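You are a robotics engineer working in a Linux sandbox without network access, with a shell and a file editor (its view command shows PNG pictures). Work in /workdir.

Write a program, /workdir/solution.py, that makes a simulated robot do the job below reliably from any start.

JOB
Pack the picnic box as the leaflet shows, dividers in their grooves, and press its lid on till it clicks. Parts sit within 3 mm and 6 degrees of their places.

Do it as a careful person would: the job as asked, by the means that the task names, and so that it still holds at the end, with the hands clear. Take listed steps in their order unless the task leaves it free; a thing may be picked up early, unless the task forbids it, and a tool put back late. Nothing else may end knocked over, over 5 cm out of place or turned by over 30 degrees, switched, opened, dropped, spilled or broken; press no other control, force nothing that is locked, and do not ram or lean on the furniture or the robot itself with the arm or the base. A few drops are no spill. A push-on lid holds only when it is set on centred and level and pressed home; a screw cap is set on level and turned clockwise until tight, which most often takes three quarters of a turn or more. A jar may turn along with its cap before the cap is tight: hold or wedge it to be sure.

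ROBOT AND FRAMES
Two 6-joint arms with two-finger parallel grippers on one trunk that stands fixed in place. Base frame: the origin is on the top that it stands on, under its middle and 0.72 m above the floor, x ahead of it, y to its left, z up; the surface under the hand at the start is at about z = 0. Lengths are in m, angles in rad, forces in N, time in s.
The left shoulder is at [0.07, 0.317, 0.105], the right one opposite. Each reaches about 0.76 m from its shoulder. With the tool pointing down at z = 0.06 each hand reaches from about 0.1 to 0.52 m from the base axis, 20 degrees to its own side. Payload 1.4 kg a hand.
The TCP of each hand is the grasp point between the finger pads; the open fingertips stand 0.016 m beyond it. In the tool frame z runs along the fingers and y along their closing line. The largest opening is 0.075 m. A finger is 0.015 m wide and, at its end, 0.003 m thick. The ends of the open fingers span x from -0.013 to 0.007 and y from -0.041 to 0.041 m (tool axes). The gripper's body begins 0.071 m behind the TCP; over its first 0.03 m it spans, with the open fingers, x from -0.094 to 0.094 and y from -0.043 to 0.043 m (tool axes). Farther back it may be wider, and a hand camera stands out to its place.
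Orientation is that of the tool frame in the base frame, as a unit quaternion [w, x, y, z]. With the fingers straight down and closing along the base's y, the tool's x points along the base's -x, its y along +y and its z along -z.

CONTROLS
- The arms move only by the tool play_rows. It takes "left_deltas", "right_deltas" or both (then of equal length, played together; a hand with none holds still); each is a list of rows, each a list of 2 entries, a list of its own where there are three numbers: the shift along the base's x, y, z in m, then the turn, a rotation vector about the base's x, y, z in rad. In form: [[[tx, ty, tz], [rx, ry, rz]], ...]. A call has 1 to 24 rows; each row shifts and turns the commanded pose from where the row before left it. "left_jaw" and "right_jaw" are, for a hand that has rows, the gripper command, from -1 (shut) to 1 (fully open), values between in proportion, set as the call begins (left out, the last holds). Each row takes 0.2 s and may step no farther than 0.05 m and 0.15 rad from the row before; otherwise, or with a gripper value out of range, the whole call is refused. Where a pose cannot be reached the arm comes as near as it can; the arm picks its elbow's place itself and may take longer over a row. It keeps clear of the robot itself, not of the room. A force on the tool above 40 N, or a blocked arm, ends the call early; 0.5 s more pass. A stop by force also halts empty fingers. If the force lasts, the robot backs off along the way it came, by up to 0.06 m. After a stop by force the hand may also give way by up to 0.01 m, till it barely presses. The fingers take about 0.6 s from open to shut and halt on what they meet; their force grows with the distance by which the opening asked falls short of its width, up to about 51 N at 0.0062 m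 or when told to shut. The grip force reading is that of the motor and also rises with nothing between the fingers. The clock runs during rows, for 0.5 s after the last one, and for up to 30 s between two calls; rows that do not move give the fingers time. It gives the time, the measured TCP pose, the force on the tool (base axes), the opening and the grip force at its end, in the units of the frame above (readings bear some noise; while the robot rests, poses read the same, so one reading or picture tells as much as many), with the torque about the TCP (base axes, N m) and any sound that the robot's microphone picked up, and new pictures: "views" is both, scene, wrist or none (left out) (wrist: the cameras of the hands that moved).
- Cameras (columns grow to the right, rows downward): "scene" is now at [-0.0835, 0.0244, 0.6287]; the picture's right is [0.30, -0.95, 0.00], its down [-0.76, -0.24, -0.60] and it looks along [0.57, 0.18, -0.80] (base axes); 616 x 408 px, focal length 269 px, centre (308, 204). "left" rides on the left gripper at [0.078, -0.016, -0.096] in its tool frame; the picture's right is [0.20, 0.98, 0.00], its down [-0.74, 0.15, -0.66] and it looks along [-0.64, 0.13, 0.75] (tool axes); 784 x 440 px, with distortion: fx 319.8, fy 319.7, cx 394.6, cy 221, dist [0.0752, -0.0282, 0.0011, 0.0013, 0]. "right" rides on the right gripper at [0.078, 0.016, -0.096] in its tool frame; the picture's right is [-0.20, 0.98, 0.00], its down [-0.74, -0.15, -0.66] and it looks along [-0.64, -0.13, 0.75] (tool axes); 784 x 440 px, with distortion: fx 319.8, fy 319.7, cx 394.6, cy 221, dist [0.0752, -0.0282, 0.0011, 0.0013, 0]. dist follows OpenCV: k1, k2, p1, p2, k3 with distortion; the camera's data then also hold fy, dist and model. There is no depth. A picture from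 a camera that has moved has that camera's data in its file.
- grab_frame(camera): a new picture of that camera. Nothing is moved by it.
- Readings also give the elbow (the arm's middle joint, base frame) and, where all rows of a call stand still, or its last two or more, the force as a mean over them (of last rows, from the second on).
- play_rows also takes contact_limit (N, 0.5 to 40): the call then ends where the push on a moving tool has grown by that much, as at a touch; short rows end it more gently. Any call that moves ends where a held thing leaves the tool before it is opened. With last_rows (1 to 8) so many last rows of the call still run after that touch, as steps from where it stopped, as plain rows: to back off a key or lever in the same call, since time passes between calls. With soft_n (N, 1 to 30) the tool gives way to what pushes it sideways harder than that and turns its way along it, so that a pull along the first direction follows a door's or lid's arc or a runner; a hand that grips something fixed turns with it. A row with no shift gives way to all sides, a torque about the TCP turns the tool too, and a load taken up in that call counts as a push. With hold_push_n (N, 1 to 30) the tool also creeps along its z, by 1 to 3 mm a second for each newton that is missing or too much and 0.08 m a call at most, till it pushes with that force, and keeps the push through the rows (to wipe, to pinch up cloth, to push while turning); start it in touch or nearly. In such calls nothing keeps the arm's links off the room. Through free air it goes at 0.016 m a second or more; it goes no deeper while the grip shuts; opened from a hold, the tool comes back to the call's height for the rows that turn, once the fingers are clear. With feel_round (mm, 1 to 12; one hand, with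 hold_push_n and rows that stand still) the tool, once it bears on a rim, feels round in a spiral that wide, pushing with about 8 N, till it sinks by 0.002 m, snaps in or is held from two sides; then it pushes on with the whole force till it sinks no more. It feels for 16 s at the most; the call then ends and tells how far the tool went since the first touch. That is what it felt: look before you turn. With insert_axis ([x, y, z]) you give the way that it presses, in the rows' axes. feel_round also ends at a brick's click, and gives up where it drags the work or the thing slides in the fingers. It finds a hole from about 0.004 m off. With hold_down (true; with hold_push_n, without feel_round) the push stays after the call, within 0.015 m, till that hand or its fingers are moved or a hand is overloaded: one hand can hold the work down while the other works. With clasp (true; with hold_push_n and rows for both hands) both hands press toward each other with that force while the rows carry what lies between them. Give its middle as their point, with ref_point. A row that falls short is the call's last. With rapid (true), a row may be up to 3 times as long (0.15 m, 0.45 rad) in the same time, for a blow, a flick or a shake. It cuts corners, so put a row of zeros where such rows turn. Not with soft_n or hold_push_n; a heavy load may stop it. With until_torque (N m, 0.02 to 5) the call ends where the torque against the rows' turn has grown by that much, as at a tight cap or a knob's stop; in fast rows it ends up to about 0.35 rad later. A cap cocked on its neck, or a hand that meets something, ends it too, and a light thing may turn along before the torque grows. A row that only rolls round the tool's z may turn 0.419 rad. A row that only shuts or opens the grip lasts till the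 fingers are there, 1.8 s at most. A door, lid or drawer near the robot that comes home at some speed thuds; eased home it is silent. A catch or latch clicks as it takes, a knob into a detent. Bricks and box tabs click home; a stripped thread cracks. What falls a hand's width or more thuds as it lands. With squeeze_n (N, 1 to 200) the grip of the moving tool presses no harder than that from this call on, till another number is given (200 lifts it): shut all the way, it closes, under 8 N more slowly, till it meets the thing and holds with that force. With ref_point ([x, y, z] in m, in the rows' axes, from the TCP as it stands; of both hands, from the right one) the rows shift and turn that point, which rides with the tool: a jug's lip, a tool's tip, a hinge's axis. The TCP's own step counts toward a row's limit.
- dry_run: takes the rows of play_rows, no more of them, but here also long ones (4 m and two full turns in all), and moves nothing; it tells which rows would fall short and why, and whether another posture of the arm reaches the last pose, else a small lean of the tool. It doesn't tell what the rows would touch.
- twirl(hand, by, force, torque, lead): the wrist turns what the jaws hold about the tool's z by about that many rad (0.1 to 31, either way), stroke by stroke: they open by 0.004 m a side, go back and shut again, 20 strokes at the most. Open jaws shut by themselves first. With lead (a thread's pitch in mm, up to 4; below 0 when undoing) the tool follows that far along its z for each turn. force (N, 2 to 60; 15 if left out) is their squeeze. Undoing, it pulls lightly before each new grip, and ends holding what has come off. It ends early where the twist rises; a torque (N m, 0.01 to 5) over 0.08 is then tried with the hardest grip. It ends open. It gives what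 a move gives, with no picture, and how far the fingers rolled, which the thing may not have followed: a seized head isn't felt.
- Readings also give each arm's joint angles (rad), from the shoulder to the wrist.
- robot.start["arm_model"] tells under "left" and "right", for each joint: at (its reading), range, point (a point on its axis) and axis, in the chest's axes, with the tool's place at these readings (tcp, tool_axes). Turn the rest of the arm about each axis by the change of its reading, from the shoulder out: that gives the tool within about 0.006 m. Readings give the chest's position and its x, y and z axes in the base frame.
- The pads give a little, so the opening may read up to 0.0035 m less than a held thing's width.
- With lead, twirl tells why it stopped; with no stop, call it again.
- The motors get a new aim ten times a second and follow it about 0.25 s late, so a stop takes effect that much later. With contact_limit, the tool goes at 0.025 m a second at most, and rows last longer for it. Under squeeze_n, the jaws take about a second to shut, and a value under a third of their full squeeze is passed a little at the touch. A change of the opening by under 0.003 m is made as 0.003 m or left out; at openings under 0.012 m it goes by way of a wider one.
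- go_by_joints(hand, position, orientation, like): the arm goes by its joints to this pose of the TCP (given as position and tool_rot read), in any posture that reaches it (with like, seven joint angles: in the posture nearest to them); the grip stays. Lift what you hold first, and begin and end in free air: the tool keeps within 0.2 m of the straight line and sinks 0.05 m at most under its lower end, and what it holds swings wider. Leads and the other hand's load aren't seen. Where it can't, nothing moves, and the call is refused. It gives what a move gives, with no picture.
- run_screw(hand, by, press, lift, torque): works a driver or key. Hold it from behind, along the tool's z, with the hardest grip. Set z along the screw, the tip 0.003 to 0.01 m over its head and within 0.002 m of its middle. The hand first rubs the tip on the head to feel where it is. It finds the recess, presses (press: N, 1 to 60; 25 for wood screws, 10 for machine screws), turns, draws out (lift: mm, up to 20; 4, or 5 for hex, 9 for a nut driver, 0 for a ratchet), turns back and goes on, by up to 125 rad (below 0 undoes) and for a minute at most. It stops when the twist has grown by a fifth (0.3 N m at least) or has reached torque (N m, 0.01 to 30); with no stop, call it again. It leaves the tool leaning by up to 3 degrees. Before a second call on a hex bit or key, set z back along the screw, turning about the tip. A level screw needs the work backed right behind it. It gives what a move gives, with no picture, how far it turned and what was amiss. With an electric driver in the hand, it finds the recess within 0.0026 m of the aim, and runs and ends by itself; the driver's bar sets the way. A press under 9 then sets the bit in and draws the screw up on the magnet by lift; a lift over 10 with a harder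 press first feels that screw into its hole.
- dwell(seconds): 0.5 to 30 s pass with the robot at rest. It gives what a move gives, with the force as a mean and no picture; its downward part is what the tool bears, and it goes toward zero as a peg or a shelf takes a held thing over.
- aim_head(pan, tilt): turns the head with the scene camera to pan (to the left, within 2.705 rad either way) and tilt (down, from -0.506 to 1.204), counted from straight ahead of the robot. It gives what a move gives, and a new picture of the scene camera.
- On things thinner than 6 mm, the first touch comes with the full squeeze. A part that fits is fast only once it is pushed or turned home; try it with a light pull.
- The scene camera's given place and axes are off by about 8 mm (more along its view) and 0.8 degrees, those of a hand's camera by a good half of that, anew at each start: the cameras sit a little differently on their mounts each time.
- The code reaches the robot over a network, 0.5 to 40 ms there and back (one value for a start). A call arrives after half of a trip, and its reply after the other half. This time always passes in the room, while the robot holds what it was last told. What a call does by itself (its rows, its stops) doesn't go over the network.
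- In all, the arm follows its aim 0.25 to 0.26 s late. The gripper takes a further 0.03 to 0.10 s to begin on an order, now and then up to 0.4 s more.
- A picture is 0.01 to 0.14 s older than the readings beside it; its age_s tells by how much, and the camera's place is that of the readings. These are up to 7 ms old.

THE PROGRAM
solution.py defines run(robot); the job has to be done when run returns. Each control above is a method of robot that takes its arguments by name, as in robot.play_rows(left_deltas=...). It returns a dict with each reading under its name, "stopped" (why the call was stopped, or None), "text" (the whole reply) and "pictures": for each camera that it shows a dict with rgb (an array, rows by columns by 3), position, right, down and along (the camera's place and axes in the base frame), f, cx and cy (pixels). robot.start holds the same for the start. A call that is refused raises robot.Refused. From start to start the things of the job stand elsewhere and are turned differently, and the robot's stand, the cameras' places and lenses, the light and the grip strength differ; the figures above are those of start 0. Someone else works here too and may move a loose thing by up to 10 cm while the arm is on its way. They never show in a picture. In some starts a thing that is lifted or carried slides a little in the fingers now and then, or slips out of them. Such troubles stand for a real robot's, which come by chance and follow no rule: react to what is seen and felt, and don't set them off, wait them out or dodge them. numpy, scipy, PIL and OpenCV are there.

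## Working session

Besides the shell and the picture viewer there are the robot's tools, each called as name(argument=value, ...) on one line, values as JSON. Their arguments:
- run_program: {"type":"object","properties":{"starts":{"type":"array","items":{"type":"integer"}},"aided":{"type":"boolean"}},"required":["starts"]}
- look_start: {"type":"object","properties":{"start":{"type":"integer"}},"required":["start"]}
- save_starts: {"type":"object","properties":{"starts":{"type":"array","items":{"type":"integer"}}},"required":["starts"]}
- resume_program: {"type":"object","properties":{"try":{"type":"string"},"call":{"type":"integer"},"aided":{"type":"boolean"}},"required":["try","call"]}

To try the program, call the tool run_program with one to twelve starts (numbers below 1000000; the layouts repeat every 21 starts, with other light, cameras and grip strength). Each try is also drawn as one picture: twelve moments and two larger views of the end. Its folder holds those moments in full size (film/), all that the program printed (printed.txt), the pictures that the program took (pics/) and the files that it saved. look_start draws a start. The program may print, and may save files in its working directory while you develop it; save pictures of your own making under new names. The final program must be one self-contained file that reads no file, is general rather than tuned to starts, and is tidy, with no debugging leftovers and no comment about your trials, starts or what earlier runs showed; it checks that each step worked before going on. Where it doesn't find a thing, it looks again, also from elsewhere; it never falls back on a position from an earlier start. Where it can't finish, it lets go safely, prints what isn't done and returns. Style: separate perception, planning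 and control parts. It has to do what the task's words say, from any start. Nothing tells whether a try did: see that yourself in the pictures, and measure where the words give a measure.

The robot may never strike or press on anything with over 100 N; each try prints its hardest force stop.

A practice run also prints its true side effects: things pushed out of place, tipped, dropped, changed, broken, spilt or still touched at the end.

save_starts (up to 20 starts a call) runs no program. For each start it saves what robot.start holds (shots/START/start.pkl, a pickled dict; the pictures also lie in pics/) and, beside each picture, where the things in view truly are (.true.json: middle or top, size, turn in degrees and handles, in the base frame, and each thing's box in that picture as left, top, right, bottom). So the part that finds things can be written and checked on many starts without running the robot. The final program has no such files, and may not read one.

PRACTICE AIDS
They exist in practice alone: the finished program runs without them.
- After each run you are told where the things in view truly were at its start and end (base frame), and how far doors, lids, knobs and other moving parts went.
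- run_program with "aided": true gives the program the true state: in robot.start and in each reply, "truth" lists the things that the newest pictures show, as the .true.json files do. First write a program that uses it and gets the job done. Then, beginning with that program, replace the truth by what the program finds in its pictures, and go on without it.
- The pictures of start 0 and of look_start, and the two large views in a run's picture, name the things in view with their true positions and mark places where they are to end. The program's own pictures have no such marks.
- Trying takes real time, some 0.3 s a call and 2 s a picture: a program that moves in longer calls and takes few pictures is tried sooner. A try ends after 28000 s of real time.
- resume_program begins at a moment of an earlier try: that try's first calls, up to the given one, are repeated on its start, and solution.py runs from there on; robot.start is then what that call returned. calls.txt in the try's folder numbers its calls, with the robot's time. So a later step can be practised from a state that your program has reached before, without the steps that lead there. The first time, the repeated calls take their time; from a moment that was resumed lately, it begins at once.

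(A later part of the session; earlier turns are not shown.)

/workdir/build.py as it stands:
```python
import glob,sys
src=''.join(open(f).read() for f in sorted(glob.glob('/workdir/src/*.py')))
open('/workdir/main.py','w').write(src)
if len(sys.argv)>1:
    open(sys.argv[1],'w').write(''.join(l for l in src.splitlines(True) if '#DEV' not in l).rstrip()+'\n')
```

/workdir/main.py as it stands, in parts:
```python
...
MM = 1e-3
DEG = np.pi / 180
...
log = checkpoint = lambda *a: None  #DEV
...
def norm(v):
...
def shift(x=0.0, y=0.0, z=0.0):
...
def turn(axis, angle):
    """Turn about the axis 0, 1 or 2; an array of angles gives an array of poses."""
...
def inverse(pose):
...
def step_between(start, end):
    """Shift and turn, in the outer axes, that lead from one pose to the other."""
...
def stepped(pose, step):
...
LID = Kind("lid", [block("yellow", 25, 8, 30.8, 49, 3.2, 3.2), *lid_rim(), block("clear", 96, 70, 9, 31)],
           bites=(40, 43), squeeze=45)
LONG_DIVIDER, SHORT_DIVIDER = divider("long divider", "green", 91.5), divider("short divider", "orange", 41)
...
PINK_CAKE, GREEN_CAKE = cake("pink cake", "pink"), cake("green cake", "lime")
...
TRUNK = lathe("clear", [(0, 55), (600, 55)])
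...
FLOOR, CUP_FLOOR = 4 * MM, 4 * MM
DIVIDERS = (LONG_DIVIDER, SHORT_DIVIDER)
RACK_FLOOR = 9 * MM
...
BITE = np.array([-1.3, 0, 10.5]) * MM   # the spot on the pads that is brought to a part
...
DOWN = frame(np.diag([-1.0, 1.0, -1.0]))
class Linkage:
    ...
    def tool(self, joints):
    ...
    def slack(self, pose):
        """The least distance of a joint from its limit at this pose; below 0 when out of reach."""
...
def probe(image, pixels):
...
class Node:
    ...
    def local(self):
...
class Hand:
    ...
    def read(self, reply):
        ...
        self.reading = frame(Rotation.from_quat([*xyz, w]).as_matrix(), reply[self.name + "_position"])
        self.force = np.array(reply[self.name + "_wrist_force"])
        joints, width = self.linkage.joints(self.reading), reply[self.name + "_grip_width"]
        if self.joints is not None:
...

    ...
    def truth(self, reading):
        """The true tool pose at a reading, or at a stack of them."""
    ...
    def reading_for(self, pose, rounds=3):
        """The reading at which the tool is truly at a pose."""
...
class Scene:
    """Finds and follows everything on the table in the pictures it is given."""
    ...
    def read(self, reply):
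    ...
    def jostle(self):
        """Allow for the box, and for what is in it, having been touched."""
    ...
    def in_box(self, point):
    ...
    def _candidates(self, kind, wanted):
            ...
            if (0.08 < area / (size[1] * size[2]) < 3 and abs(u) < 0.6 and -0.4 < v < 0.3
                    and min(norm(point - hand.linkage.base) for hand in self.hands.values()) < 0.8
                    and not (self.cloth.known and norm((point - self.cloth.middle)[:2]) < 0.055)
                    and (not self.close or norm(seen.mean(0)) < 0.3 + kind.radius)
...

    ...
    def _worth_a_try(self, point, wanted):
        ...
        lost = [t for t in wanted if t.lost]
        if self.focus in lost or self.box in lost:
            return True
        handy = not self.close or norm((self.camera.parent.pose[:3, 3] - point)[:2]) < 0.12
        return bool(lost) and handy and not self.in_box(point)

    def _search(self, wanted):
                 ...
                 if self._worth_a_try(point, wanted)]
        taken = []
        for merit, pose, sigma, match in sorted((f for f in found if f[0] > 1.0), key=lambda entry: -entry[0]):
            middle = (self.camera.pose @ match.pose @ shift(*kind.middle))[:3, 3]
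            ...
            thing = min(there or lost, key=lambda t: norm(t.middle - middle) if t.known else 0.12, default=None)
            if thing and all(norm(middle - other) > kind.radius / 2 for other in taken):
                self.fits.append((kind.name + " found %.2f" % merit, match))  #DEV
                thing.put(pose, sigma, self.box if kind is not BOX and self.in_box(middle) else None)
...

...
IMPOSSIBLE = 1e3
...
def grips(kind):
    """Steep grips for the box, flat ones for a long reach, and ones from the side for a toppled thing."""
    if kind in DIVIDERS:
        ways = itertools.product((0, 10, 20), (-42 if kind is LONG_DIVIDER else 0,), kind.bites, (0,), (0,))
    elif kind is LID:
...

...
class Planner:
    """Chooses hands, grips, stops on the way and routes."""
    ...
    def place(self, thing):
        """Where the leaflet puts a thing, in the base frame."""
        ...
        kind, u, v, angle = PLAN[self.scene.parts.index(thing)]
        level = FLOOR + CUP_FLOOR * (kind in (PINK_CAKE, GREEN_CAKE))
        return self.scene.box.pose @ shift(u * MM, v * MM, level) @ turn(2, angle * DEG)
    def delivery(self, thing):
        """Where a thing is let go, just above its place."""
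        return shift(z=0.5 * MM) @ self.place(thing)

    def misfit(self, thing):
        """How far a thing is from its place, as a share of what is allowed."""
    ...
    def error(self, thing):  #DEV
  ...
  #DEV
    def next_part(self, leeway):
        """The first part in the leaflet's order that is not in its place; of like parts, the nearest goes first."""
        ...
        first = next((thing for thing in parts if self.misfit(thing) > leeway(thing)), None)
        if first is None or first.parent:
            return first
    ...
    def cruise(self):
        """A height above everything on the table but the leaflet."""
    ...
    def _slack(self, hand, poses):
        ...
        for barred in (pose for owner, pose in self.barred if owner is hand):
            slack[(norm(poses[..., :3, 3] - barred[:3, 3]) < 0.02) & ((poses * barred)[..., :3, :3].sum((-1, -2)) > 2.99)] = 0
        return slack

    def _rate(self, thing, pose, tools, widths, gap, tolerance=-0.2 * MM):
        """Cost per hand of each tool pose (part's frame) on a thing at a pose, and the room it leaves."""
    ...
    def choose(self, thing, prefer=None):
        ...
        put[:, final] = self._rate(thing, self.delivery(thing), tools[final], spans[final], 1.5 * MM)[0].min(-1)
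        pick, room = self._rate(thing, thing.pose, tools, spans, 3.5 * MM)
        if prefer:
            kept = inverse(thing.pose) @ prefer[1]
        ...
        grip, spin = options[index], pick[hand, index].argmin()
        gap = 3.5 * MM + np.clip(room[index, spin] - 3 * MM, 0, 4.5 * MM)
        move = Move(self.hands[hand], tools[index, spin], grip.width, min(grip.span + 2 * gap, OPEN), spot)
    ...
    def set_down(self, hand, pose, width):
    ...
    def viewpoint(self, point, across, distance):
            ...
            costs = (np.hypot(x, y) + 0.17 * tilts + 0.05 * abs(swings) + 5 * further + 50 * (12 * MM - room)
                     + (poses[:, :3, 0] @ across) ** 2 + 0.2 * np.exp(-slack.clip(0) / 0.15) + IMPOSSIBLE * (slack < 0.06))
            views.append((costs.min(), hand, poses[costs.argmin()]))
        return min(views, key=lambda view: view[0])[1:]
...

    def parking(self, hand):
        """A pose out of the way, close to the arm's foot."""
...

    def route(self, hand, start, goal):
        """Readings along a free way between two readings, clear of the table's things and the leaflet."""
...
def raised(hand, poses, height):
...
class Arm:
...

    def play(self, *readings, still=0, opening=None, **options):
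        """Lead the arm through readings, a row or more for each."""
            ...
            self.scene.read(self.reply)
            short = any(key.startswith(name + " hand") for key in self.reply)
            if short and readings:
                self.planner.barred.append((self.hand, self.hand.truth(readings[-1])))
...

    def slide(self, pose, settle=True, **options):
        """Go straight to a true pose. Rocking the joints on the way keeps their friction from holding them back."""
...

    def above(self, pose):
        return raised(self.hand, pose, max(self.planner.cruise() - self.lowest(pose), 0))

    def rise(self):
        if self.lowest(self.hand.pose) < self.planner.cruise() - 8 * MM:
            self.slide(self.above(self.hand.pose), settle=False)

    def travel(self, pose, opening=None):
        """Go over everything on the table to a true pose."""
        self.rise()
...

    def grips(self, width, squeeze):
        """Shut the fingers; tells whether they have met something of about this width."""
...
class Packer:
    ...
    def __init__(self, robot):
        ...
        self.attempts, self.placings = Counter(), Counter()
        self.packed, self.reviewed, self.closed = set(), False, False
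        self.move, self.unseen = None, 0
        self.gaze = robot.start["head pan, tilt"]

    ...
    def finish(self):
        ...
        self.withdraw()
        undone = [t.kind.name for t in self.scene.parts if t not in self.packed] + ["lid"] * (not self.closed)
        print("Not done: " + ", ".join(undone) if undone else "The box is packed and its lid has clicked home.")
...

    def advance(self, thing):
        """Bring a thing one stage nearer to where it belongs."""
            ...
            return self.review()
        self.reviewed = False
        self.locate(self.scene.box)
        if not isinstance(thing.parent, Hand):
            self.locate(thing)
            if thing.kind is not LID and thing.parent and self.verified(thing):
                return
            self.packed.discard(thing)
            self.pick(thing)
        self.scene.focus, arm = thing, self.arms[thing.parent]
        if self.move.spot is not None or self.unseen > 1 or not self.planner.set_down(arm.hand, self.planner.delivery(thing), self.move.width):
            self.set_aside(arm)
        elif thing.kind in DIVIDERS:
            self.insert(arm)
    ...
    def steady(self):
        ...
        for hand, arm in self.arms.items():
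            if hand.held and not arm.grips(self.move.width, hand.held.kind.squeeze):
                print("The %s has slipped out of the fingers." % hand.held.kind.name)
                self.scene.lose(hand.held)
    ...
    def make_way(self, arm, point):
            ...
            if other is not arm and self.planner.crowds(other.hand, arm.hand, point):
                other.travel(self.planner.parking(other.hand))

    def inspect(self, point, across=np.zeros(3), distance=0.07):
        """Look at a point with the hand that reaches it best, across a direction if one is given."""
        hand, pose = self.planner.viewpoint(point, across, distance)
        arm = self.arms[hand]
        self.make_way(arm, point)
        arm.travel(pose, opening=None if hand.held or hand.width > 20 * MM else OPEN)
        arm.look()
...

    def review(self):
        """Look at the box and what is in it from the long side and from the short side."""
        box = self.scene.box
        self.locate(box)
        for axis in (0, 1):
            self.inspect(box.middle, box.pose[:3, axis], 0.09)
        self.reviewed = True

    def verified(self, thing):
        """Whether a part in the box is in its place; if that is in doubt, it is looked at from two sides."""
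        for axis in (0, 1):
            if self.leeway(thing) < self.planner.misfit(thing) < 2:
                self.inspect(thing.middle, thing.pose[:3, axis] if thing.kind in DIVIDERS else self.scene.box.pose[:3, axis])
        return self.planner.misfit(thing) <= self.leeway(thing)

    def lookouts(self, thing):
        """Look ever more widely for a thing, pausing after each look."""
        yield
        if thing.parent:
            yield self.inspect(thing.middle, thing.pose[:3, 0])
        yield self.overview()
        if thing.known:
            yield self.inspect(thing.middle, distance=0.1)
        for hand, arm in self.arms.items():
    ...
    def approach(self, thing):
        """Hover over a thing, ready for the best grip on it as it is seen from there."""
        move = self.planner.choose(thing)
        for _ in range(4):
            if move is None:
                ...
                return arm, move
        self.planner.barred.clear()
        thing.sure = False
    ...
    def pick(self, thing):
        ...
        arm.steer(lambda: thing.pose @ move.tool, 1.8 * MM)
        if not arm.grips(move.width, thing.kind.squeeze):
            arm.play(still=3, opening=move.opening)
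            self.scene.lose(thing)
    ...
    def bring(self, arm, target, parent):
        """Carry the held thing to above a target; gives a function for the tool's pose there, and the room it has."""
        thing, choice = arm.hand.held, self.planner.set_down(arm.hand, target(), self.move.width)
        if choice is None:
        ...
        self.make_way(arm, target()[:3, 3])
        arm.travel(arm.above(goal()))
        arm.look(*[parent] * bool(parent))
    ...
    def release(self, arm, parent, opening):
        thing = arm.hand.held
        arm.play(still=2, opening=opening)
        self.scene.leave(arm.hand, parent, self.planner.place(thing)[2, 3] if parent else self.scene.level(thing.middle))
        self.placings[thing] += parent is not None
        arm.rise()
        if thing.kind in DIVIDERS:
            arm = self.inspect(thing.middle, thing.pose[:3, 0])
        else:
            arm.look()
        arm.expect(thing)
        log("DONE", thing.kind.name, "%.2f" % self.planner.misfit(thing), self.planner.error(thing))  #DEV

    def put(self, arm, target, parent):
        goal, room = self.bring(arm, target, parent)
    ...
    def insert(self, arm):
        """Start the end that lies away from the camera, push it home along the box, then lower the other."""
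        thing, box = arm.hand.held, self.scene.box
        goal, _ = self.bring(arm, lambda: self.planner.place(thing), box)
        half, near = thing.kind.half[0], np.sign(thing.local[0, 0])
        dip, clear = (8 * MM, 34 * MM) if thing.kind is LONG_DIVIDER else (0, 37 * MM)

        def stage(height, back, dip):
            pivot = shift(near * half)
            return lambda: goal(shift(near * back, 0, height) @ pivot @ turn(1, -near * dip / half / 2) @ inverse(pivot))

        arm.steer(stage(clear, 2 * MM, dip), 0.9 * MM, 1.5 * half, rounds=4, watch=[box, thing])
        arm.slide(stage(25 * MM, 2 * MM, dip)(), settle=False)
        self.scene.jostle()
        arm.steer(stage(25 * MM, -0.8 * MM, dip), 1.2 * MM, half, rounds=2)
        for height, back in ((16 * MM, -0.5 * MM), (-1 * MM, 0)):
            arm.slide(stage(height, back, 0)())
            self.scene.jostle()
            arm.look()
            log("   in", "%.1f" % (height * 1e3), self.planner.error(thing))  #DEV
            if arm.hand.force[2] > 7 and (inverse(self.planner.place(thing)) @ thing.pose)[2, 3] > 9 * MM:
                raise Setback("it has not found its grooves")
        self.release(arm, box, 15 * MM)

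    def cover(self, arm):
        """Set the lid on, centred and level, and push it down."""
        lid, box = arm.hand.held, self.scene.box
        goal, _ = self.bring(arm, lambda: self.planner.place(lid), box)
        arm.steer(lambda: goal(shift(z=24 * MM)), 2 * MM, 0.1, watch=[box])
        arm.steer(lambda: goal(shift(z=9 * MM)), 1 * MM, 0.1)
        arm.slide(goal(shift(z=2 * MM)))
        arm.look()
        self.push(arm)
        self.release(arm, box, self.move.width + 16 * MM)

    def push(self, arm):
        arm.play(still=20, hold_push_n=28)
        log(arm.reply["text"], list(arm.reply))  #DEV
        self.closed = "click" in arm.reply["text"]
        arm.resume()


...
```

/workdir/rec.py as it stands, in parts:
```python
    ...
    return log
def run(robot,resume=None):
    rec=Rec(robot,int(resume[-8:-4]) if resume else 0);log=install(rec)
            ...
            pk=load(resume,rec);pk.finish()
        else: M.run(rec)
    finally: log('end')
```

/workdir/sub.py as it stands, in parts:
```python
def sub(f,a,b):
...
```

run_program(starts=[12], aided=true)

```text
start 12: the program ran to its end; ended at 0 s after 4 calls; force stops 0; side effects: none; picture: runs/016_start12/film.png
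truly, at the start (base frame, m): seaweed rice roll middle [0.644, 0.653, 0.021], turned -58.0 degrees; long divider middle [0.297, 0.021, 0.026], turned -135.0 degrees; short divider middle [0.269, 0.049, 0.026], turned -135.0 degrees; sauce bottle middle [0.354, 0.004, 0.026], turned 154.0 degrees; seaweed rice roll middle [0.501, 0.726, 0.015], turned 125.0 degrees; seaweed rice roll middle [0.499, 0.567, 0.021], turned 49.0 degrees; seaweed rice roll middle [0.448, 0.449, 0.021], turned -116.0 degrees; fluted cup middle [0.346, 0.565, 0.011], turned -143.0 degrees; rice cake middle [0.136, 0.204, 0.022], turned -133.0 degrees; fluted cup middle [0.235, 0.321, 0.015], turned -43.0 degrees; rice cake middle [0.256, 0.45, 0.016], turned -76.0 degrees; omelette slice middle [0.247, 0.156, 0.021], turned -135.0 degrees; omelette slice middle [0.23, 0.101, 0.021], turned 144.0 degrees; snap lid middle [0.712, 0.465, 0.031], turned 131.0 degrees; flags drawer middle [0.437, -0.414, 0.042], slid to 0.0 (shut 0.0, open 0.22); candles drawer middle [0.437, -0.414, -0.098], slid to 0.0 (shut 0.0, open 0.22)
truly, at the end (base frame, m): seaweed rice roll middle [0.644, 0.653, 0.021], turned -58.0 degrees; long divider middle [0.297, 0.021, 0.026], turned -135.0 degrees; short divider middle [0.269, 0.049, 0.026], turned -135.0 degrees; sauce bottle middle [0.354, 0.004, 0.026], turned 154.0 degrees; seaweed rice roll middle [0.501, 0.726, 0.015], turned 125.0 degrees; seaweed rice roll middle [0.499, 0.567, 0.021], turned 49.0 degrees; seaweed rice roll middle [0.448, 0.449, 0.021], turned -116.0 degrees; fluted cup middle [0.346, 0.565, 0.011], turned -143.0 degrees; rice cake middle [0.136, 0.204, 0.022], turned -133.0 degrees; fluted cup middle [0.235, 0.321, 0.015],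 turned -43.0 degrees; rice cake middle [0.256, 0.45, 0.016], turned -76.0 degrees; omelette slice middle [0.247, 0.156, 0.021], turned -135.0 degrees; omelette slice middle [0.23, 0.101, 0.021], turned 144.0 degrees; snap lid middle [0.712, 0.465, 0.031], turned 131.0 degrees; flags drawer middle [0.437, -0.414, 0.042], slid to 0.0 (shut 0.0, open 0.22); candles drawer middle [0.437, -0.414, -0.098], slid to 0.0 (shut 0.0, open 0.22)
truly, parts that move: flags drawer slides from 0 (shut) to 220 (open) mm: 0 at the start, 0 to 0 on the way, 0 at the end; candles drawer slides from 0 (shut) to 220 (open) mm: 0 at the start, 0 to 0 on the way, 0 at the end
0.56 m and 0.0 rad; no clear posture reaches the last pose from here)', 'truth': [{'name': 'seaweed rice roll', 'centre': [0.644, 0.653, 0.021], 'size': [0.036, 0.036, 0.03], 'yaw': -58.0, 'tilt': 0, 'foot_top_z': [0.006, 0.036]}, {'name': 'long divider', 'centre': [0.297, 0.021, 0.026], 'size': [0.183, 0.003, 0.034], 'yaw': -135.0, 'tilt': 0, 'foot_top_z': [0.009, 0.043]}, {'name': 'short divider', 'centre': [0.269, 0.049, 0.026], 'size': [0.082, 0.003, 0.034], 'yaw': -135.0, 'tilt': 0, 'foot_top_z': [0.009, 0.043]}, {'name': 'sauce bottle', 'centre': [0.354, 0.004, 0.026], 'size': [0.021, 0.021, 0.039], 'yaw': 154.0, 'tilt': 0, 'foot_top_z': [0.006, 0.045]}, {'name': 'seaweed rice roll', 'centre': [0.501, 0.726, 0.015], 'size': [0.036, 0.036, 0.03], 'yaw': 125.0, 'tilt': 0, 'foot_top_z': [0.0, 0.03]}, {'name': 'seaweed rice roll', 'centre': [0.499, 0.567, 0.021], 'size': [0.036, 0.036, 0.03], 'yaw': 49.0, 'tilt': 0, 'foot_top_z': [0.006, 0.036]}, {'name': 'seaweed rice roll', 'centre': [0.448, 0.449, 0.021], 'size': [0.036, 0.036, 0.03], 'yaw': -116.0, 'tilt': 0, 'foot_top_z': [0.006, 0.036]}, {'name': 'fluted cup',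 'centre': [0.346, 0.565, 0.011], 'size': [0.047, 0.045, 0.023], 'yaw': -143.0, 'tilt': 0, 'foot_top_z': [0.0, 0.023]}, {'name': 'rice cake', 'centre': [0.136, 0.204, 0.022], 'size': [0.03, 0.03, 0.031], 'yaw': -133.0, 'tilt': 0, 'foot_top_z': [0.006, 0.037]}, {'name': 'fluted cup', 'centre': [0.235, 0.321, 0.015], 'size': [0.047, 0.045, 0.023], 'yaw': -43.0, 'tilt': 13, 'foot_top_z': [-0.001, 0.032]}, {'name': 'rice cake', 'centre': [0.256, 0.45, 0.016], 'size': [0.03, 0.03, 0.031], 'yaw': -76.0, 'tilt': 0, 'foot_top_z': [0.0, 0.031]}, {'name': 'omelette slice', 'centre': [0.247, 0.156, 0.021], 'size': [0.019, 0.042, 0.029], 'yaw': -135.0, 'tilt': 0, 'foot_top_z': [0.006, 0.035]}, {'name': 'omelette slice', 'centre': [0.23, 0.101, 0.021], 'size': [0.019, 0.042, 0.029], 'yaw': 144.0, 'tilt': 0, 'foot_top_z': [0.006, 0.035]}, {'name': 'snap lid', 'centre': [0.712, 0.465, 0.031], 'size': [0.197, 0.145, 0.049], 'yaw': 131.0, 'tilt': 0, 'foot_top_z': [0.006, 0.055]}, {'name': 'flags drawer', 'centre': [0.437, -0.414, 0.042], 'handles': [[0.337, -0.513, 0.055]], 'moves': 'slides', 'axis': [-0.71, -0.71, 0.0], 'now': 0.0, 'shut_open': [0.0, 0.22]}, {'name': 'candles drawer', 'centre': [0.437, -0.414, -0.098], 'handles': [[0.337, -0.513, -0.085]], 'moves': 'slides', 'axis': [-0.71, -0.71, 0.0], 'now': 0.0, 'shut_open': [0.0, 0.22]}], 'pictures': {}}
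```

```bash
cd /workdir; sed "s/'truth': .*//" runs/016_start12/printed.txt | cut -c1-700
```

```text
0.4750159516577568 0.35214829444885254 {'stopped': None, 'text': 'every row is in reach', 'every row is in reach': '', 
0.46402120965201266 0.408461332321167 {'stopped': None, 'text': "left hand would fall short: row 1, 2 (row 1: the arm would meet the robot's body; short by 0.1 m and 0.175 rad; no clear posture reaches the last pose from here)", 'left hand would fall short': "row 1, 2 (row 1: the arm would meet the robot's body; short by 0.1 m and 0.175 rad; no clear posture reaches the last pose from here)", 
0.6024446081766897 0.4086909294128418 {'stopped': None, 'text': 'right hand would fall short: row 1, 2 (row 1: the arm would meet the other arm; short by 0.011 m and 0.035 rad; no clear posture reaches the last pose from here)', 'right hand would fall short': 'row 1, 2 (row 1: the arm would meet the other arm; short by 0.011 m and 0.035 rad; no clear posture reaches the last pose from here)', 
-0.21000000000000002 0.45853090286254883 {'stopped': None, 'text': 'left hand would fall short: row 1, 2 (row 1: joint 4 at its end (1 is at the shoulder); short by 0.56 m and 0.0 rad; no clear posture reaches the last pose from here)', 'left hand would fall short': 'row 1, 2 (row 1: joint 4 at its end (1 is at the shoulder); short by 0.56 m and 0.0 rad; no clear posture reaches the last pose from here)', 
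```

```bash
cd /workdir; python3 - <<'E'
import pickle,numpy as np
for n in (0,1,2,5,10,17,26,13):
    st=pickle.load(open(f'shots/{n}/start.pkl','rb'));print(n,np.round(st['left_position'],2),st['left_joint angles'][0],np.round(st['right_position'],2),st['right_joint angles'][0])
from mont import mont
import cv2
mont([cv2.cvtColor(pickle.load(open(f'shots/{n}/start.pkl','rb'))['pictures']['scene']['rgb'],cv2.COLOR_RGB2BGR) for n in (13,17)],'v/a.png',2,1.25,rot=False)
E
```

```text
0 [0.16 0.54 0.13] -1.03 [ 0.3  -0.24  0.13] 0.201
1 [0.16 0.54 0.13] -1.03 [ 0.3  -0.24  0.13] 0.201
2 [0.19 0.63 0.12] -1.084 [ 0.3  -0.24  0.13] 0.199
5 [0.4  0.3  0.13] 0.003 [ 0.4  -0.3   0.13] 0.003
10 [0.4  0.3  0.13] 0.005 [ 0.4  -0.3   0.13] 0.005
17 [0.4  0.3  0.13] 0.003 [ 0.4  -0.3   0.13] 0.003
26 [0.4  0.3  0.13] 0.003 [ 0.4  -0.3   0.13] 0.003
13 [0.16 0.54 0.13] -1.03 [ 0.3  -0.24  0.13] 0.201
```

View /workdir/v/a.png

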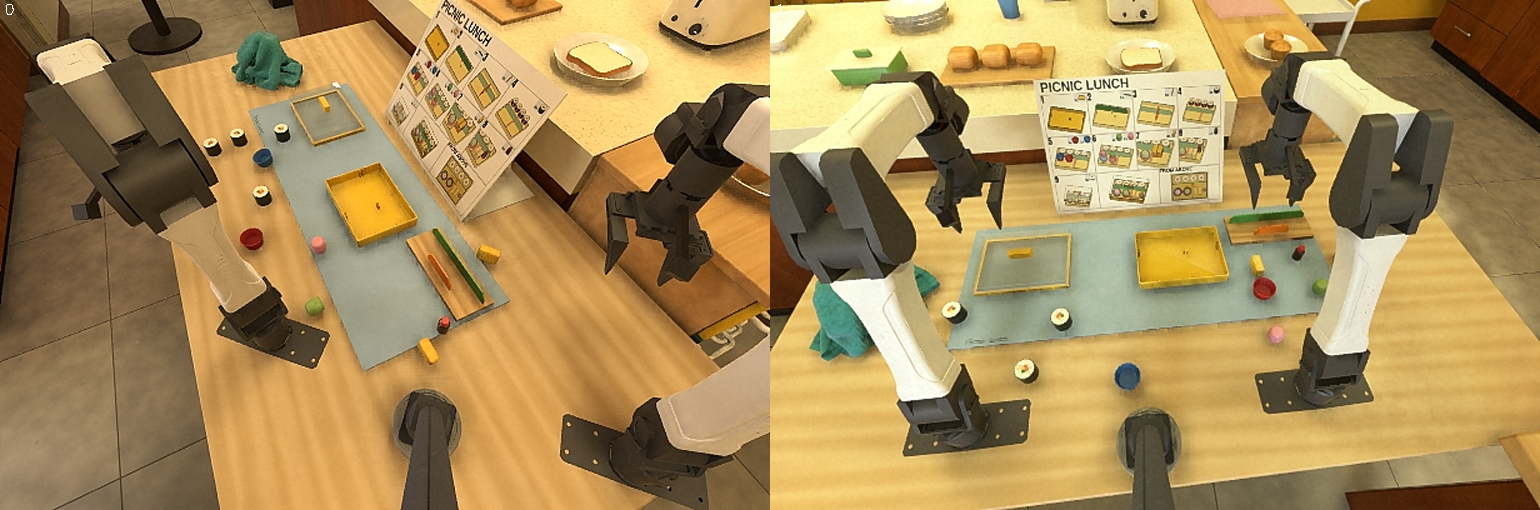

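```bash
cd /workdir; cat > e.py <<'E'
from sub import *
# ---- perception
sub('d','''        self.force = np.array(reply[self.name + "_wrist_force"])
''','''        self.force, self.grip = np.array(reply[self.name + "_wrist_force"]), reply[self.name + "_gripper_force"]
''')
sub('d','''                    and min(norm(point - hand.linkage.base) for hand in self.hands.values()) < 0.8
''','''                    and 0.06 < min(norm(point - hand.linkage.base) for hand in self.hands.values()) < 0.85
                    and norm(point[:2]) > TRUNK.high[0] + 10 * MM
''')
sub('d','''        if self.focus in lost or self.box in lost:
            return True
''','''        if self.box in lost:
            return True
        if self.focus in lost:
            return self.close or self.focus.parent is self.box or not self.in_box(point)
''')
sub('d','''            if thing and all(norm(middle - other) > kind.radius / 2 for other in taken):
''','''            if thing and all(norm(middle - other) > min(kind.half) for other in taken):
''')
sub('d','''        taken = []
''','''        taken = [t.middle for t in self.parts if t.kind is kind and not t.lost and t not in wanted]
''')
# ---- planning
sub('e','''        """Where a thing is let go, just above its place."""
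        return shift(z=0.5 * MM) @ self.place(thing)
''','''        """Where a thing is let go: just above its place, and for a cake halfway towards the middle of its cup."""
        pose = shift(z=0.5 * MM) @ self.place(thing)
        if thing.kind in CAKES:
            cup = self.scene.parts[self.scene.parts.index(thing) - len(CAKES)]
            pose[:2, 3] += (cup.middle - self.place(cup)[:3, 3])[:2] / 2
        return pose
''')
sub('e','(kind in (PINK_CAKE, GREEN_CAKE))','(kind in CAKES)')
sub('b','DIVIDERS = (LONG_DIVIDER, SHORT_DIVIDER)','DIVIDERS, CAKES = (LONG_DIVIDER, SHORT_DIVIDER), (PINK_CAKE, GREEN_CAKE)')
sub('e','(-42 if kind is LONG_DIVIDER else 0,)','(0,)')
cut('e','    def next_part(self, leeway):','        if first is None or first.parent','''    def next_part(self):
        """The first part in the leaflet's order that is not yet packed; of like parts, the nearest goes first."""
        parts = self.scene.parts
        first = next((thing for thing in parts if not thing.packed), None)
''')
sub('e','''            slack[(norm(poses[..., :3, 3] - barred[:3, 3]) < 0.02) & ((poses * barred)[..., :3, :3].sum((-1, -2)) > 2.99)] = 0
''','''            alike = (poses * barred)[..., :3, :3].sum((-1, -2)) > 1 + 2 * np.cos(12 * DEG)
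            slack[alike & (norm(poses[..., :3, 3] - barred[:3, 3]) < 0.02)] = 0
''')
sub('e','''        pick, room = self._rate(thing, thing.pose, tools, spans, 3.5 * MM)
''','''        gap = (1.5 if thing.parent and kind.small else 3.5) * MM
        pick, room = self._rate(thing, thing.pose, tools, spans, gap)
''')
sub('e','gap = 3.5 * MM + np.clip(room[index, spin] - 3 * MM, 0, 4.5 * MM)','gap += np.clip(room[index, spin] / 2, 0, 4.5 * MM)')
sub('e','''+ 0.2 * np.exp(-slack.clip(0) / 0.15) + IMPOSSIBLE * (slack < 0.06))''','''+ 0.2 * np.exp(-slack.clip(0) / 0.15)
                     + IMPOSSIBLE * ((slack < 0.06) | (room < 2 * MM)))''')
cut('e','    def parking(self, hand):','    def route','''    def parking(self, hand, point=np.zeros(3)):
        """A pose out of the way, close to the arm's foot; swung well aside if the other arm has to reach near there."""
        outward = np.sign(hand.linkage.base[1]) * (65 if norm(point - hand.linkage.base) < 0.22 else 15) * DEG
        return shift(*hand.linkage.base) @ turn(2, outward) @ shift(0.2, 0, 0.15) @ DOWN

    def crowds(self, idle, busy, point):
        """Whether an idle hand stands near the line on which the other arm reaches for a point."""
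        line = np.linspace(busy.linkage.base, point, 12)
        here = idle.pose[:3, 3]
        return norm((line - here)[:, :2]).min() < 0.3 and norm(here - self.parking(idle, point)[:3, 3]) > 0.04

''')
# ---- control
cut('f','    def slide(self, pose','        lag = ','''    def slide(self, *poses, settle=True, **options):
        """Go straight through true poses. Rocking the joints on the way keeps their friction from holding them back."""
        way = [self.command]
        for pose in poses:
            start, step = way[-1], step_between(way[-1], self._reading_for(pose))
            count = max(int(max(norm(step[:3]) / (9 * MM), norm(step[3:]) / 0.07)) + 1, min(len(poses), 2))
            way += [stepped(start, step * k / count) for k in range(1, count + 1)]
        amounts = [1.6 * (-1) ** k for k in range(len(way) - 2, 0, -1)] + list(self.SETTLING if settle else [0])
        self.play(*map(self._rocked, way[1:] + way[-1:] * len(self.SETTLING), amounts), **options)
''')
cut('f','    def above(self, pose):','    def rise','''    def above(self, pose):
        """A pose raised clear of everything on the table, with the wrist bent no further than it can."""
        linkage = self.hand.linkage
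        reading = self.hand.reading_for(raised(self.hand, pose, max(self.planner.cruise() - self.lowest(pose), 0)))
        joints = linkage.joints(reading)
        eased = np.r_[joints[:3], joints.clip(linkage.LOW + 0.03, linkage.HIGH - 0.03)[3:]]
        return self.hand.truth(linkage.tool(eased) @ inverse(linkage.tool(joints)) @ reading)

''')
sub('f','''    def travel(self, pose, opening=None):
''','''    def reaches(self, *poses):
        """Ask the robot whether it would travel to a true pose and slide on to others; if not, the last is barred."""
        self.rise()
        readings = [self.hand.reading_for(pose) for pose in poses]
        way = [self.command, *self.planner.route(self.hand, self.hand.reading, readings[0])[5::5], *readings[1:]]
        rows = [step_between(start, end).reshape(2, 3).tolist() for start, end in zip(way, way[1:])]
        reply = self.robot.dry_run(**{self.hand.name + "_deltas": rows})
        if self._falls_short(reply):
            log("BARRED", reply["text"][:130])  #DEV
            self.planner.barred.append((self.hand, poses[-1]))
        return not self._falls_short(reply)

    def travel(self, pose, opening=None):
''')
sub('f','''            short = any(key.startswith(name + " hand") for key in self.reply)
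''','''            short = self._falls_short(self.reply)
''')
sub('f','''    def play(self, *readings''','''    def _falls_short(self, reply):
        return any(key.startswith(self.hand.name + " hand") for key in reply)

    def play(self, *readings''')
cut('f','    def grips(self, width, squeeze):','# ====','''    def close(self, width, squeeze):
        """Shut the fingers on something of a width: with a force, or else step by step until it is slightly dented."""
        if squeeze:
            return self.play(still=1, opening=0, squeeze_n=squeeze)
        for dent in (-0.6, 2.6, 5.8, 9):
            self.play(still=2, opening=width - dent * MM, squeeze_n=200)
            log(" dent", dent, self.hand.width * 1e3, self.hand.grip)  #DEV
            if dent > 0 and self.hand.grip > 2.3:
                return

    def holds(self, width):
        """Whether the fingers bear on something of about this width."""
        log(" holds", self.hand.width * 1e3, width * 1e3, self.hand.grip)  #DEV
        return self.hand.grip > 1 and 0.5 * width < self.hand.width < 1.2 * width + 3 * MM


''')
cut('f','        self.packed, self.reviewed, self.closed','        self.move, self.unseen','''        self.reviews, self.reviewed, self.closed = 0, False, False
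''')
cut('f','        undone = [','    def advance','''        undone = [t.kind.name for t in self.scene.parts if not t.packed or self.planner.misfit(t) > 1]
        undone += ["lid"] * (not self.closed)
        print("Not done: " + ", ".join(undone) if undone else "The box is packed and its lid has clicked home.")

    def leeway(self, thing):
        """The share of the tolerance that a part may use up: little at first, more once it has been set right."""
        return max(min(0.5 + 0.17 * self.placings[thing], 1.2), 0.95 * (self.reviews > 0))

    def upcoming(self):
        """The thing to deal with next; the box itself stands for a look at it from both sides."""
        scene = self.scene
        held = [hand.held for hand in self.arms if hand.held]
        if held or self.closed:
            return held[0] if held else None
        part = self.planner.next_part()
        if not scene.box.sure or not (part or self.reviewed):
            return scene.box
        return part or scene.lid

''')
cut('f','        self.reviewed = False\n        self.locate','        self.scene.focus, arm','''        self.locate(self.scene.box)
        if not isinstance(thing.parent, Hand):
            self.locate(thing)
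            packable = thing.parent is self.scene.box and thing.kind is not LID
            if packable and (self.verified(thing) or not self.mendable(thing)):
                log("PACKED", thing.kind.name, "%.2f" % self.planner.misfit(thing))  #DEV
                thing.packed = True
                return
            self.pick(thing)
            self.reviewed &= thing.kind is LID or self.reviews > 2
''')
sub('f','''            if hand.held and not arm.grips(self.move.width, hand.held.kind.squeeze):
''','''            if hand.held:
                arm.play(still=3)
            if hand.held and not arm.holds(hand.girth):
''')
sub('f','other.travel(self.planner.parking(other.hand))\n\n    def inspect','other.travel(self.planner.parking(other.hand, point))\n\n    def inspect')
cut('f','        hand, pose = self.planner.viewpoint','        arm.travel(pose, opening=None','''        for _ in range(12):
            hand, pose = self.planner.viewpoint(point, across, distance)
            arm = self.arms[hand]
            self.make_way(arm, point)
            if arm.reaches(pose):
                break
        else:
            raise Setback("no hand gets a view of it")
''')
cut('f','    def review(self):','    def verified','''    def review(self):
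        """Look at the box from its long side and its short side, and note which parts are still in their places."""
        box = self.scene.box
        self.locate(box)
        packed, count = [thing for thing in self.scene.parts if thing.packed], self.scene.count
        for thing in packed:
            thing.packed = False
        try:
            for axis in (0, 1) if packed else (1,):
                self.inspect(box.middle, box.pose[:3, axis], 0.09)
        finally:
            for thing in packed:
                thing.sure = thing.seen > count
                thing.packed = thing.sure and self.planner.misfit(thing) < 0.95
        self.reviewed = len(packed) == len(self.scene.parts)
        self.reviews += self.reviewed
        log("REVIEW", ["%.2f" % self.planner.misfit(t) + "?" * (not t.sure) for t in packed])  #DEV

    def mendable(self, thing):
        """Whether a part that is off its place can be taken out again."""
        return self.attempts[thing] < self.ATTEMPTS - 2 and self.planner.choose(thing) is not None

''')
sub('f','''            if self.leeway(thing) < self.planner.misfit(thing) < 2:
''','''            if self.leeway(thing) < self.planner.misfit(thing) < 3:
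''')
cut('f','        move = self.planner.choose(thing)\n','        self.planner.barred.clear()','''        prefer = None
        for _ in range(40):
            move = self.planner.choose(thing, prefer)
            if move is None:
                break
            arm, pose = self.arms[move.hand], thing.pose @ move.tool
            if prefer and prefer[0] is arm.hand and arm.miss(arm.above(pose), 0.06) < 25 * MM:
                if arm.reaches(arm.above(pose), pose):
                    return arm, move
                continue
            log("pick", thing.kind.name, move.hand.name, np.array(move.cost) * (1, 1e3), thing.middle * 1e3, "tilt %.0f" % (np.arccos(-(thing.pose @ move.tool)[2, 2]) / DEG), move.spot is None)  #DEV
            self.make_way(arm, thing.middle)
            if arm.reaches(arm.above(pose), pose):
                arm.travel(arm.above(pose), move.opening)
                arm.look(thing)
                prefer = move.hand, pose
''')
sub('f','''        if not arm.grips(move.width, thing.kind.squeeze):
''','''        arm.close(move.width, thing.kind.squeeze)
        if not arm.holds(move.width):
''')
cut('f','        thing, choice = arm.hand.held, self.planner.set_down','        arm.travel(arm.above(goal()))','''        thing = arm.hand.held

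        def goal(offset=np.eye(4)):
            return target() @ choice[0] @ offset @ inverse(thing.local)

        self.make_way(arm, target()[:3, 3])
        while choice := self.planner.set_down(arm.hand, target(), self.move.width):
            if arm.reaches(arm.above(goal()), goal()):
                break
        else:
            raise Setback("it cannot be set down as it is held")
        log("bring room", choice[1] * 1e3)  #DEV
''')
sub('f','''        arm.play(still=2, opening=opening)
        self.scene.leave''','''        arm.play(still=2, opening=max(opening, arm.hand.width + 3.2 * MM))
        self.scene.leave''')
cut('f','        half, near = thing.kind.half[0]','        self.release(arm, box, 15 * MM)','''        half, near = thing.kind.half[0], np.sign(thing.local[0, 0])

        def stage(height, back, dip=7, far_side=0, near_side=0):
            """The tool's pose for the near end's height, the far end's dip and either end's sidestep, in mm."""
            end = shift(near * half)
            slant = turn(2, near * (near_side - far_side) * MM / half / 2) @ turn(1, -near * dip * MM / half / 2)
            return goal(shift(near * back * MM, near_side * MM, height * MM) @ end @ slant @ inverse(end))

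        def offset():
            """How far the divider's middle is from its place, back towards the camera and up."""
            there = inverse(goal() @ thing.local) @ thing.pose
            return near * there[0, 3], there[2, 3]

        arm.steer(lambda: stage(34, 7), 1.5 * MM, half, watch=[box, thing])
        arm.steer(lambda: stage(25, 7), 0.9 * MM, half)
        for sway in (1.2, 2, 3):
            backs = np.linspace(5, -1, 7)
            sides = sway * np.array([0, 1, -1, 1, -1, 0.5, 0])
            arm.slide(*[stage(25, back, 7, side, side / 2) for back, side in zip(backs, sides)])
            self.scene.jostle()
            arm.look()
            log("   home", np.array(offset()) * 1e3, self.planner.error(thing))  #DEV
            if offset()[0] < 2.2 * MM:
                break
        else:
            raise Setback("it has not found its first groove")
        arm.steer(lambda: stage(24, -0.6, 5), 0.9 * MM, half, rounds=2)
        ways = zip((22, 21, 20, 19, 18, 15), (0, 1.2, -1.2, 1.8, -1.8, 0))
        arm.slide(*[stage(height, -0.5, 2, 0, side) for height, side in ways])
        for _ in range(2):
            self.scene.jostle()
            arm.look()
            log("   in", np.array(offset()) * 1e3, self.planner.error(thing), arm.hand.force)  #DEV
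            if arm.hand.force[2] > 6 and offset()[1] > 9 * MM:
                raise Setback("it has not found its second groove")
            arm.slide(stage(-1, 0, 0))
''')
E
python3 e.py; python3 build.py; sed -i 's/^        if isinstance(t.parent,M.Hand) and t.kind.small: t.squash.*$//' rec.py; grep -n "self.packed\|\.grips(" main.py; cat lg.py
```

```text
646:        self.packed = False     # checked in its place, and left alone since
"""lg.py run[.start] [first last] : compact log"""
import sys,glob,re
n,_,s=sys.argv[1].partition('.');a=[int(x) for x in sys.argv[2:]]+[0,99999][len(sys.argv)-2:]
AB={'long divider':'LD','short divider':'SD','blue cup':'BC','red cup':'RC','pink cake':'PC','green cake':'GC','omelette':'OM','bottle':'BO'}
for d in sorted(glob.glob(f'/workdir/runs/{int(n):03d}_start{s or "*"}')):
    print('##',d.split('start')[-1],end='');last=None;rep=0;cur=''
    out=[]
    for l in open(d+'/dev.txt'):
        m=re.match(r' *(\d+) +[\d.]+ +\d+ (.*)',l)
        if not m or not a[0]<=int(m[1])<=a[1]: continue
        t=m[2]
        for k,v in AB.items(): t=t.replace(k,v)
        t=re.sub(r'\s+',' ',t).replace('[ ','[').replace(' ]',']').strip()
        if t.startswith('==='): out.append([m[1],t[4:]])
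        elif not out: continue
        elif t.startswith('pick'):
            q=re.match(r'pick \S+ (\w)\w+ \[(\S+) (\S+)\] \[(.*)\] tilt (\d+) (\w+)',t);out[-1].append(f'{q[1]}{q[5]}°'+('' if q[6]=='True' else '>'))
        elif t.startswith('DONE'):
            q=t.split(' ',3);out[-1].append('=aside' if q[2]=='inf' else f'={q[2]}'+(q[3] if float(q[2])>.6 else ''))
        elif t.startswith('SETBACK'): out[-1].append('!'+t[8:38])
    for o in out:
        k=' '.join(o[1:])
        if k==last: print('+',end='')
        else: print(f' | {o[0]} {k}',end='')
        last=k
    print()
```

```bash
cd /workdir; cat > e.py <<'E'
from sub import *
sub('f','''        half, near = thing.kind.half[0], np.sign(thing.local[0, 0])
''','''        half, near = thing.kind.half[0], -np.sign((goal() @ thing.local)[:3, 0] @ box.pose[:3, :2].sum(1))
''')
sub('f','''"""Start the end that lies away from the camera, push it home along the box, then lower the other."""''','''"""Feel the far end into its groove and push it home along the box, then feel the near end down into its own."""''')
sub('f','back towards the camera and up','back towards the near end and up')
sub('f','stage(34, 7), 1.5','stage(34, 9), 1.5')
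sub('f','stage(25, 7), 0.9','stage(25, 9), 0.9')
sub('f','''            backs = np.linspace(5, -1, 7)
            sides = sway * np.array([0, 1, -1, 1, -1, 0.5, 0])
            arm.slide(*[stage(25, back, 7, side, side / 2) for back, side in zip(backs, sides)])
''','''            first = 5 if thing.kind is LONG_DIVIDER else 7.5
            ways = zip((first, first - 1, first - 2, first - 3, first - 4, 0, -1), sway * np.array([0, 1, -1, 1, -1, 0.4, 0]))
            arm.slide(*[stage(25, back, 7, side, side / 2) for back, side in ways])
''')
cut('f','        packed, count = [','    def mendable','''        packed, self.since = [thing for thing in self.scene.parts if thing.packed], self.scene.count
        for thing in packed:
            thing.packed = not thing.kind.small
        try:
            for axis in (0, 1) if packed else (1,):
                self.inspect(box.middle, box.pose[:3, axis], 0.09)
        finally:
            for thing in packed:
                thing.packed = thing.seen > self.since and self.planner.misfit(thing) < 0.95
        self.reviewed = len(packed) == len(self.scene.parts)
        self.reviews += self.reviewed
        log("REVIEW", " ".join("%.2f" % self.planner.misfit(t) + "?" * (t.seen <= self.since) for t in packed))  #DEV

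''')
cut('f','            if self.leeway(thing) < self.planner.misfit(thing) < 3:','        return self.planner.misfit(thing) <= self','''            if thing.seen <= self.since or self.leeway(thing) < self.planner.misfit(thing) < 3:
                self.inspect(thing.middle, thing.pose[:3, axis] if thing.kind in DIVIDERS else self.scene.box.pose[:3, axis])
        if thing.lost:
            raise Setback("it is not where it was put")
''')
sub('f','''        self.move, self.unseen = None, 0
''','''        self.since = 0      # the count of pictures when the last review began
        self.move, self.unseen = None, 0
''')
E
python3 e.py; python3 build.py
python3 - <<'E'
s=open('/workdir/rec.py').read()
s=s.replace('''def run(robot,resume=None):''','''def start_no():
    import re
    for p in [os.getcwd()]+list(os.environ.values()):
        m=re.search(r'start(\\d+)',p)
        if m: return int(m[1])
def run(robot,resume=None,only=None):''').replace('''        else: M.run(rec)''','''        elif only is not None:
            pk=M.Packer(rec);pk.reviewed=True;pk.reviews=9;pk.review=lambda: pk.locate(pk.scene.box)
            for t in pk.scene.parts: t.packed=not any(k in t.kind.name for k in only)
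            pk.run()
        else: M.run(rec)''')
open('/workdir/rec.py','w').write(s)
s=open('/workdir/lg.py').read()
s=s.replace("""        elif t.startswith('SETBACK')""","""        elif t.startswith('BARRED'): out[-1].append('b')
        elif t.startswith('home'): out[-1].append('h'+t.split('[')[1].split()[0])
        elif t.startswith('PACKED'):
            q=float(t.split()[-1])
            if len(out)>1 and out[-2][-1].startswith('=') and q<.6: out.pop()
            else: out[-1].append(f'ok{q}')
        elif t.startswith('REVIEW'): out[-1].append(t[7:].replace('0.','.'))
        elif t.startswith('SETBACK')""")
open('/workdir/lg.py','w').write(s)
E
cat > probe.py <<'E'
from main import *
import pickle,time
def run(robot,seconds=420):
    sc=Scene(robot.start);pl=Planner(sc);pl.obstacles=lambda *a:[];rng=np.random.default_rng();arms={h.name:Arm(robot,pl,h) for h in pl.hands}
    for h in pl.hands: arms[h.name].travel(pl.parking(h,h.linkage.base if h.name=='left' else np.zeros(3)))
    out=[]
    for nm in ('right','left'):
        h=sc.hands[nm];t0=time.time()
        if nm=='left': arms[nm].travel(pl.parking(h))
        while time.time()-t0<seconds/2:
            c=[(.06,.3),(0,0)][rng.integers(2)];r=rng.uniform(.075,.17) if nm=='right' or c[1]==0 else rng.uniform(.075,.25);a=rng.uniform(-1.2,1.2)
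            p=np.array([c[0]+r*np.cos(a),c[1]+r*np.sin(a),rng.choice([.02,.02,.09])]);x,y,_=p-h.linkage.base
            P=shift(*p)@turn(2,np.arctan2(y,x)+rng.uniform(-1,1)*rng.choice([.5,3.14]))@turn(1,-rng.uniform(-45,62)*DEG)@DOWN@shift(*-BITE)
            if h.linkage.slack(P)<.04 or h.linkage.slack(shift(z=.03)@P)<0: continue
            way=[h.reading,*pl.route(h,h.reading,shift(z=.03)@P)[5::5],P]
            rp=robot.dry_run(**{nm+'_deltas':[step_between(a,b).reshape(2,3).tolist() for a,b in zip(way,way[1:])]})
            out.append((nm,way,rp['text']))
    pickle.dump(out,open('probe.pkl','wb'))
E
cat > solution.py <<'E'
import sys; sys.path.insert(0,'/workdir')
import rec,probe,numpy as np
def run(robot):
    T={t['name']:t for t in robot.start['truth']}
    if abs(T['sauce bottle']['centre'][0]-.354)<.002 and abs(T['sauce bottle']['centre'][1]-.004)<.002: return probe.run(robot)
    rec.run(robot,only=['divider','bottle'])
E
python3 - <<'E'
import json,glob
for n in (5,4,13): print([t['centre'] for t in json.load(open(glob.glob(f'/workdir/shots/{n}/pics/*scene.true.json')[0]))['things'] if 'bottle' in t['name']])
E
```

```text
[[0.498, -0.394, 0.026]]
[[0.145, -0.015, 0.01]]
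[[0.165, 0.014, 0.026]]
```

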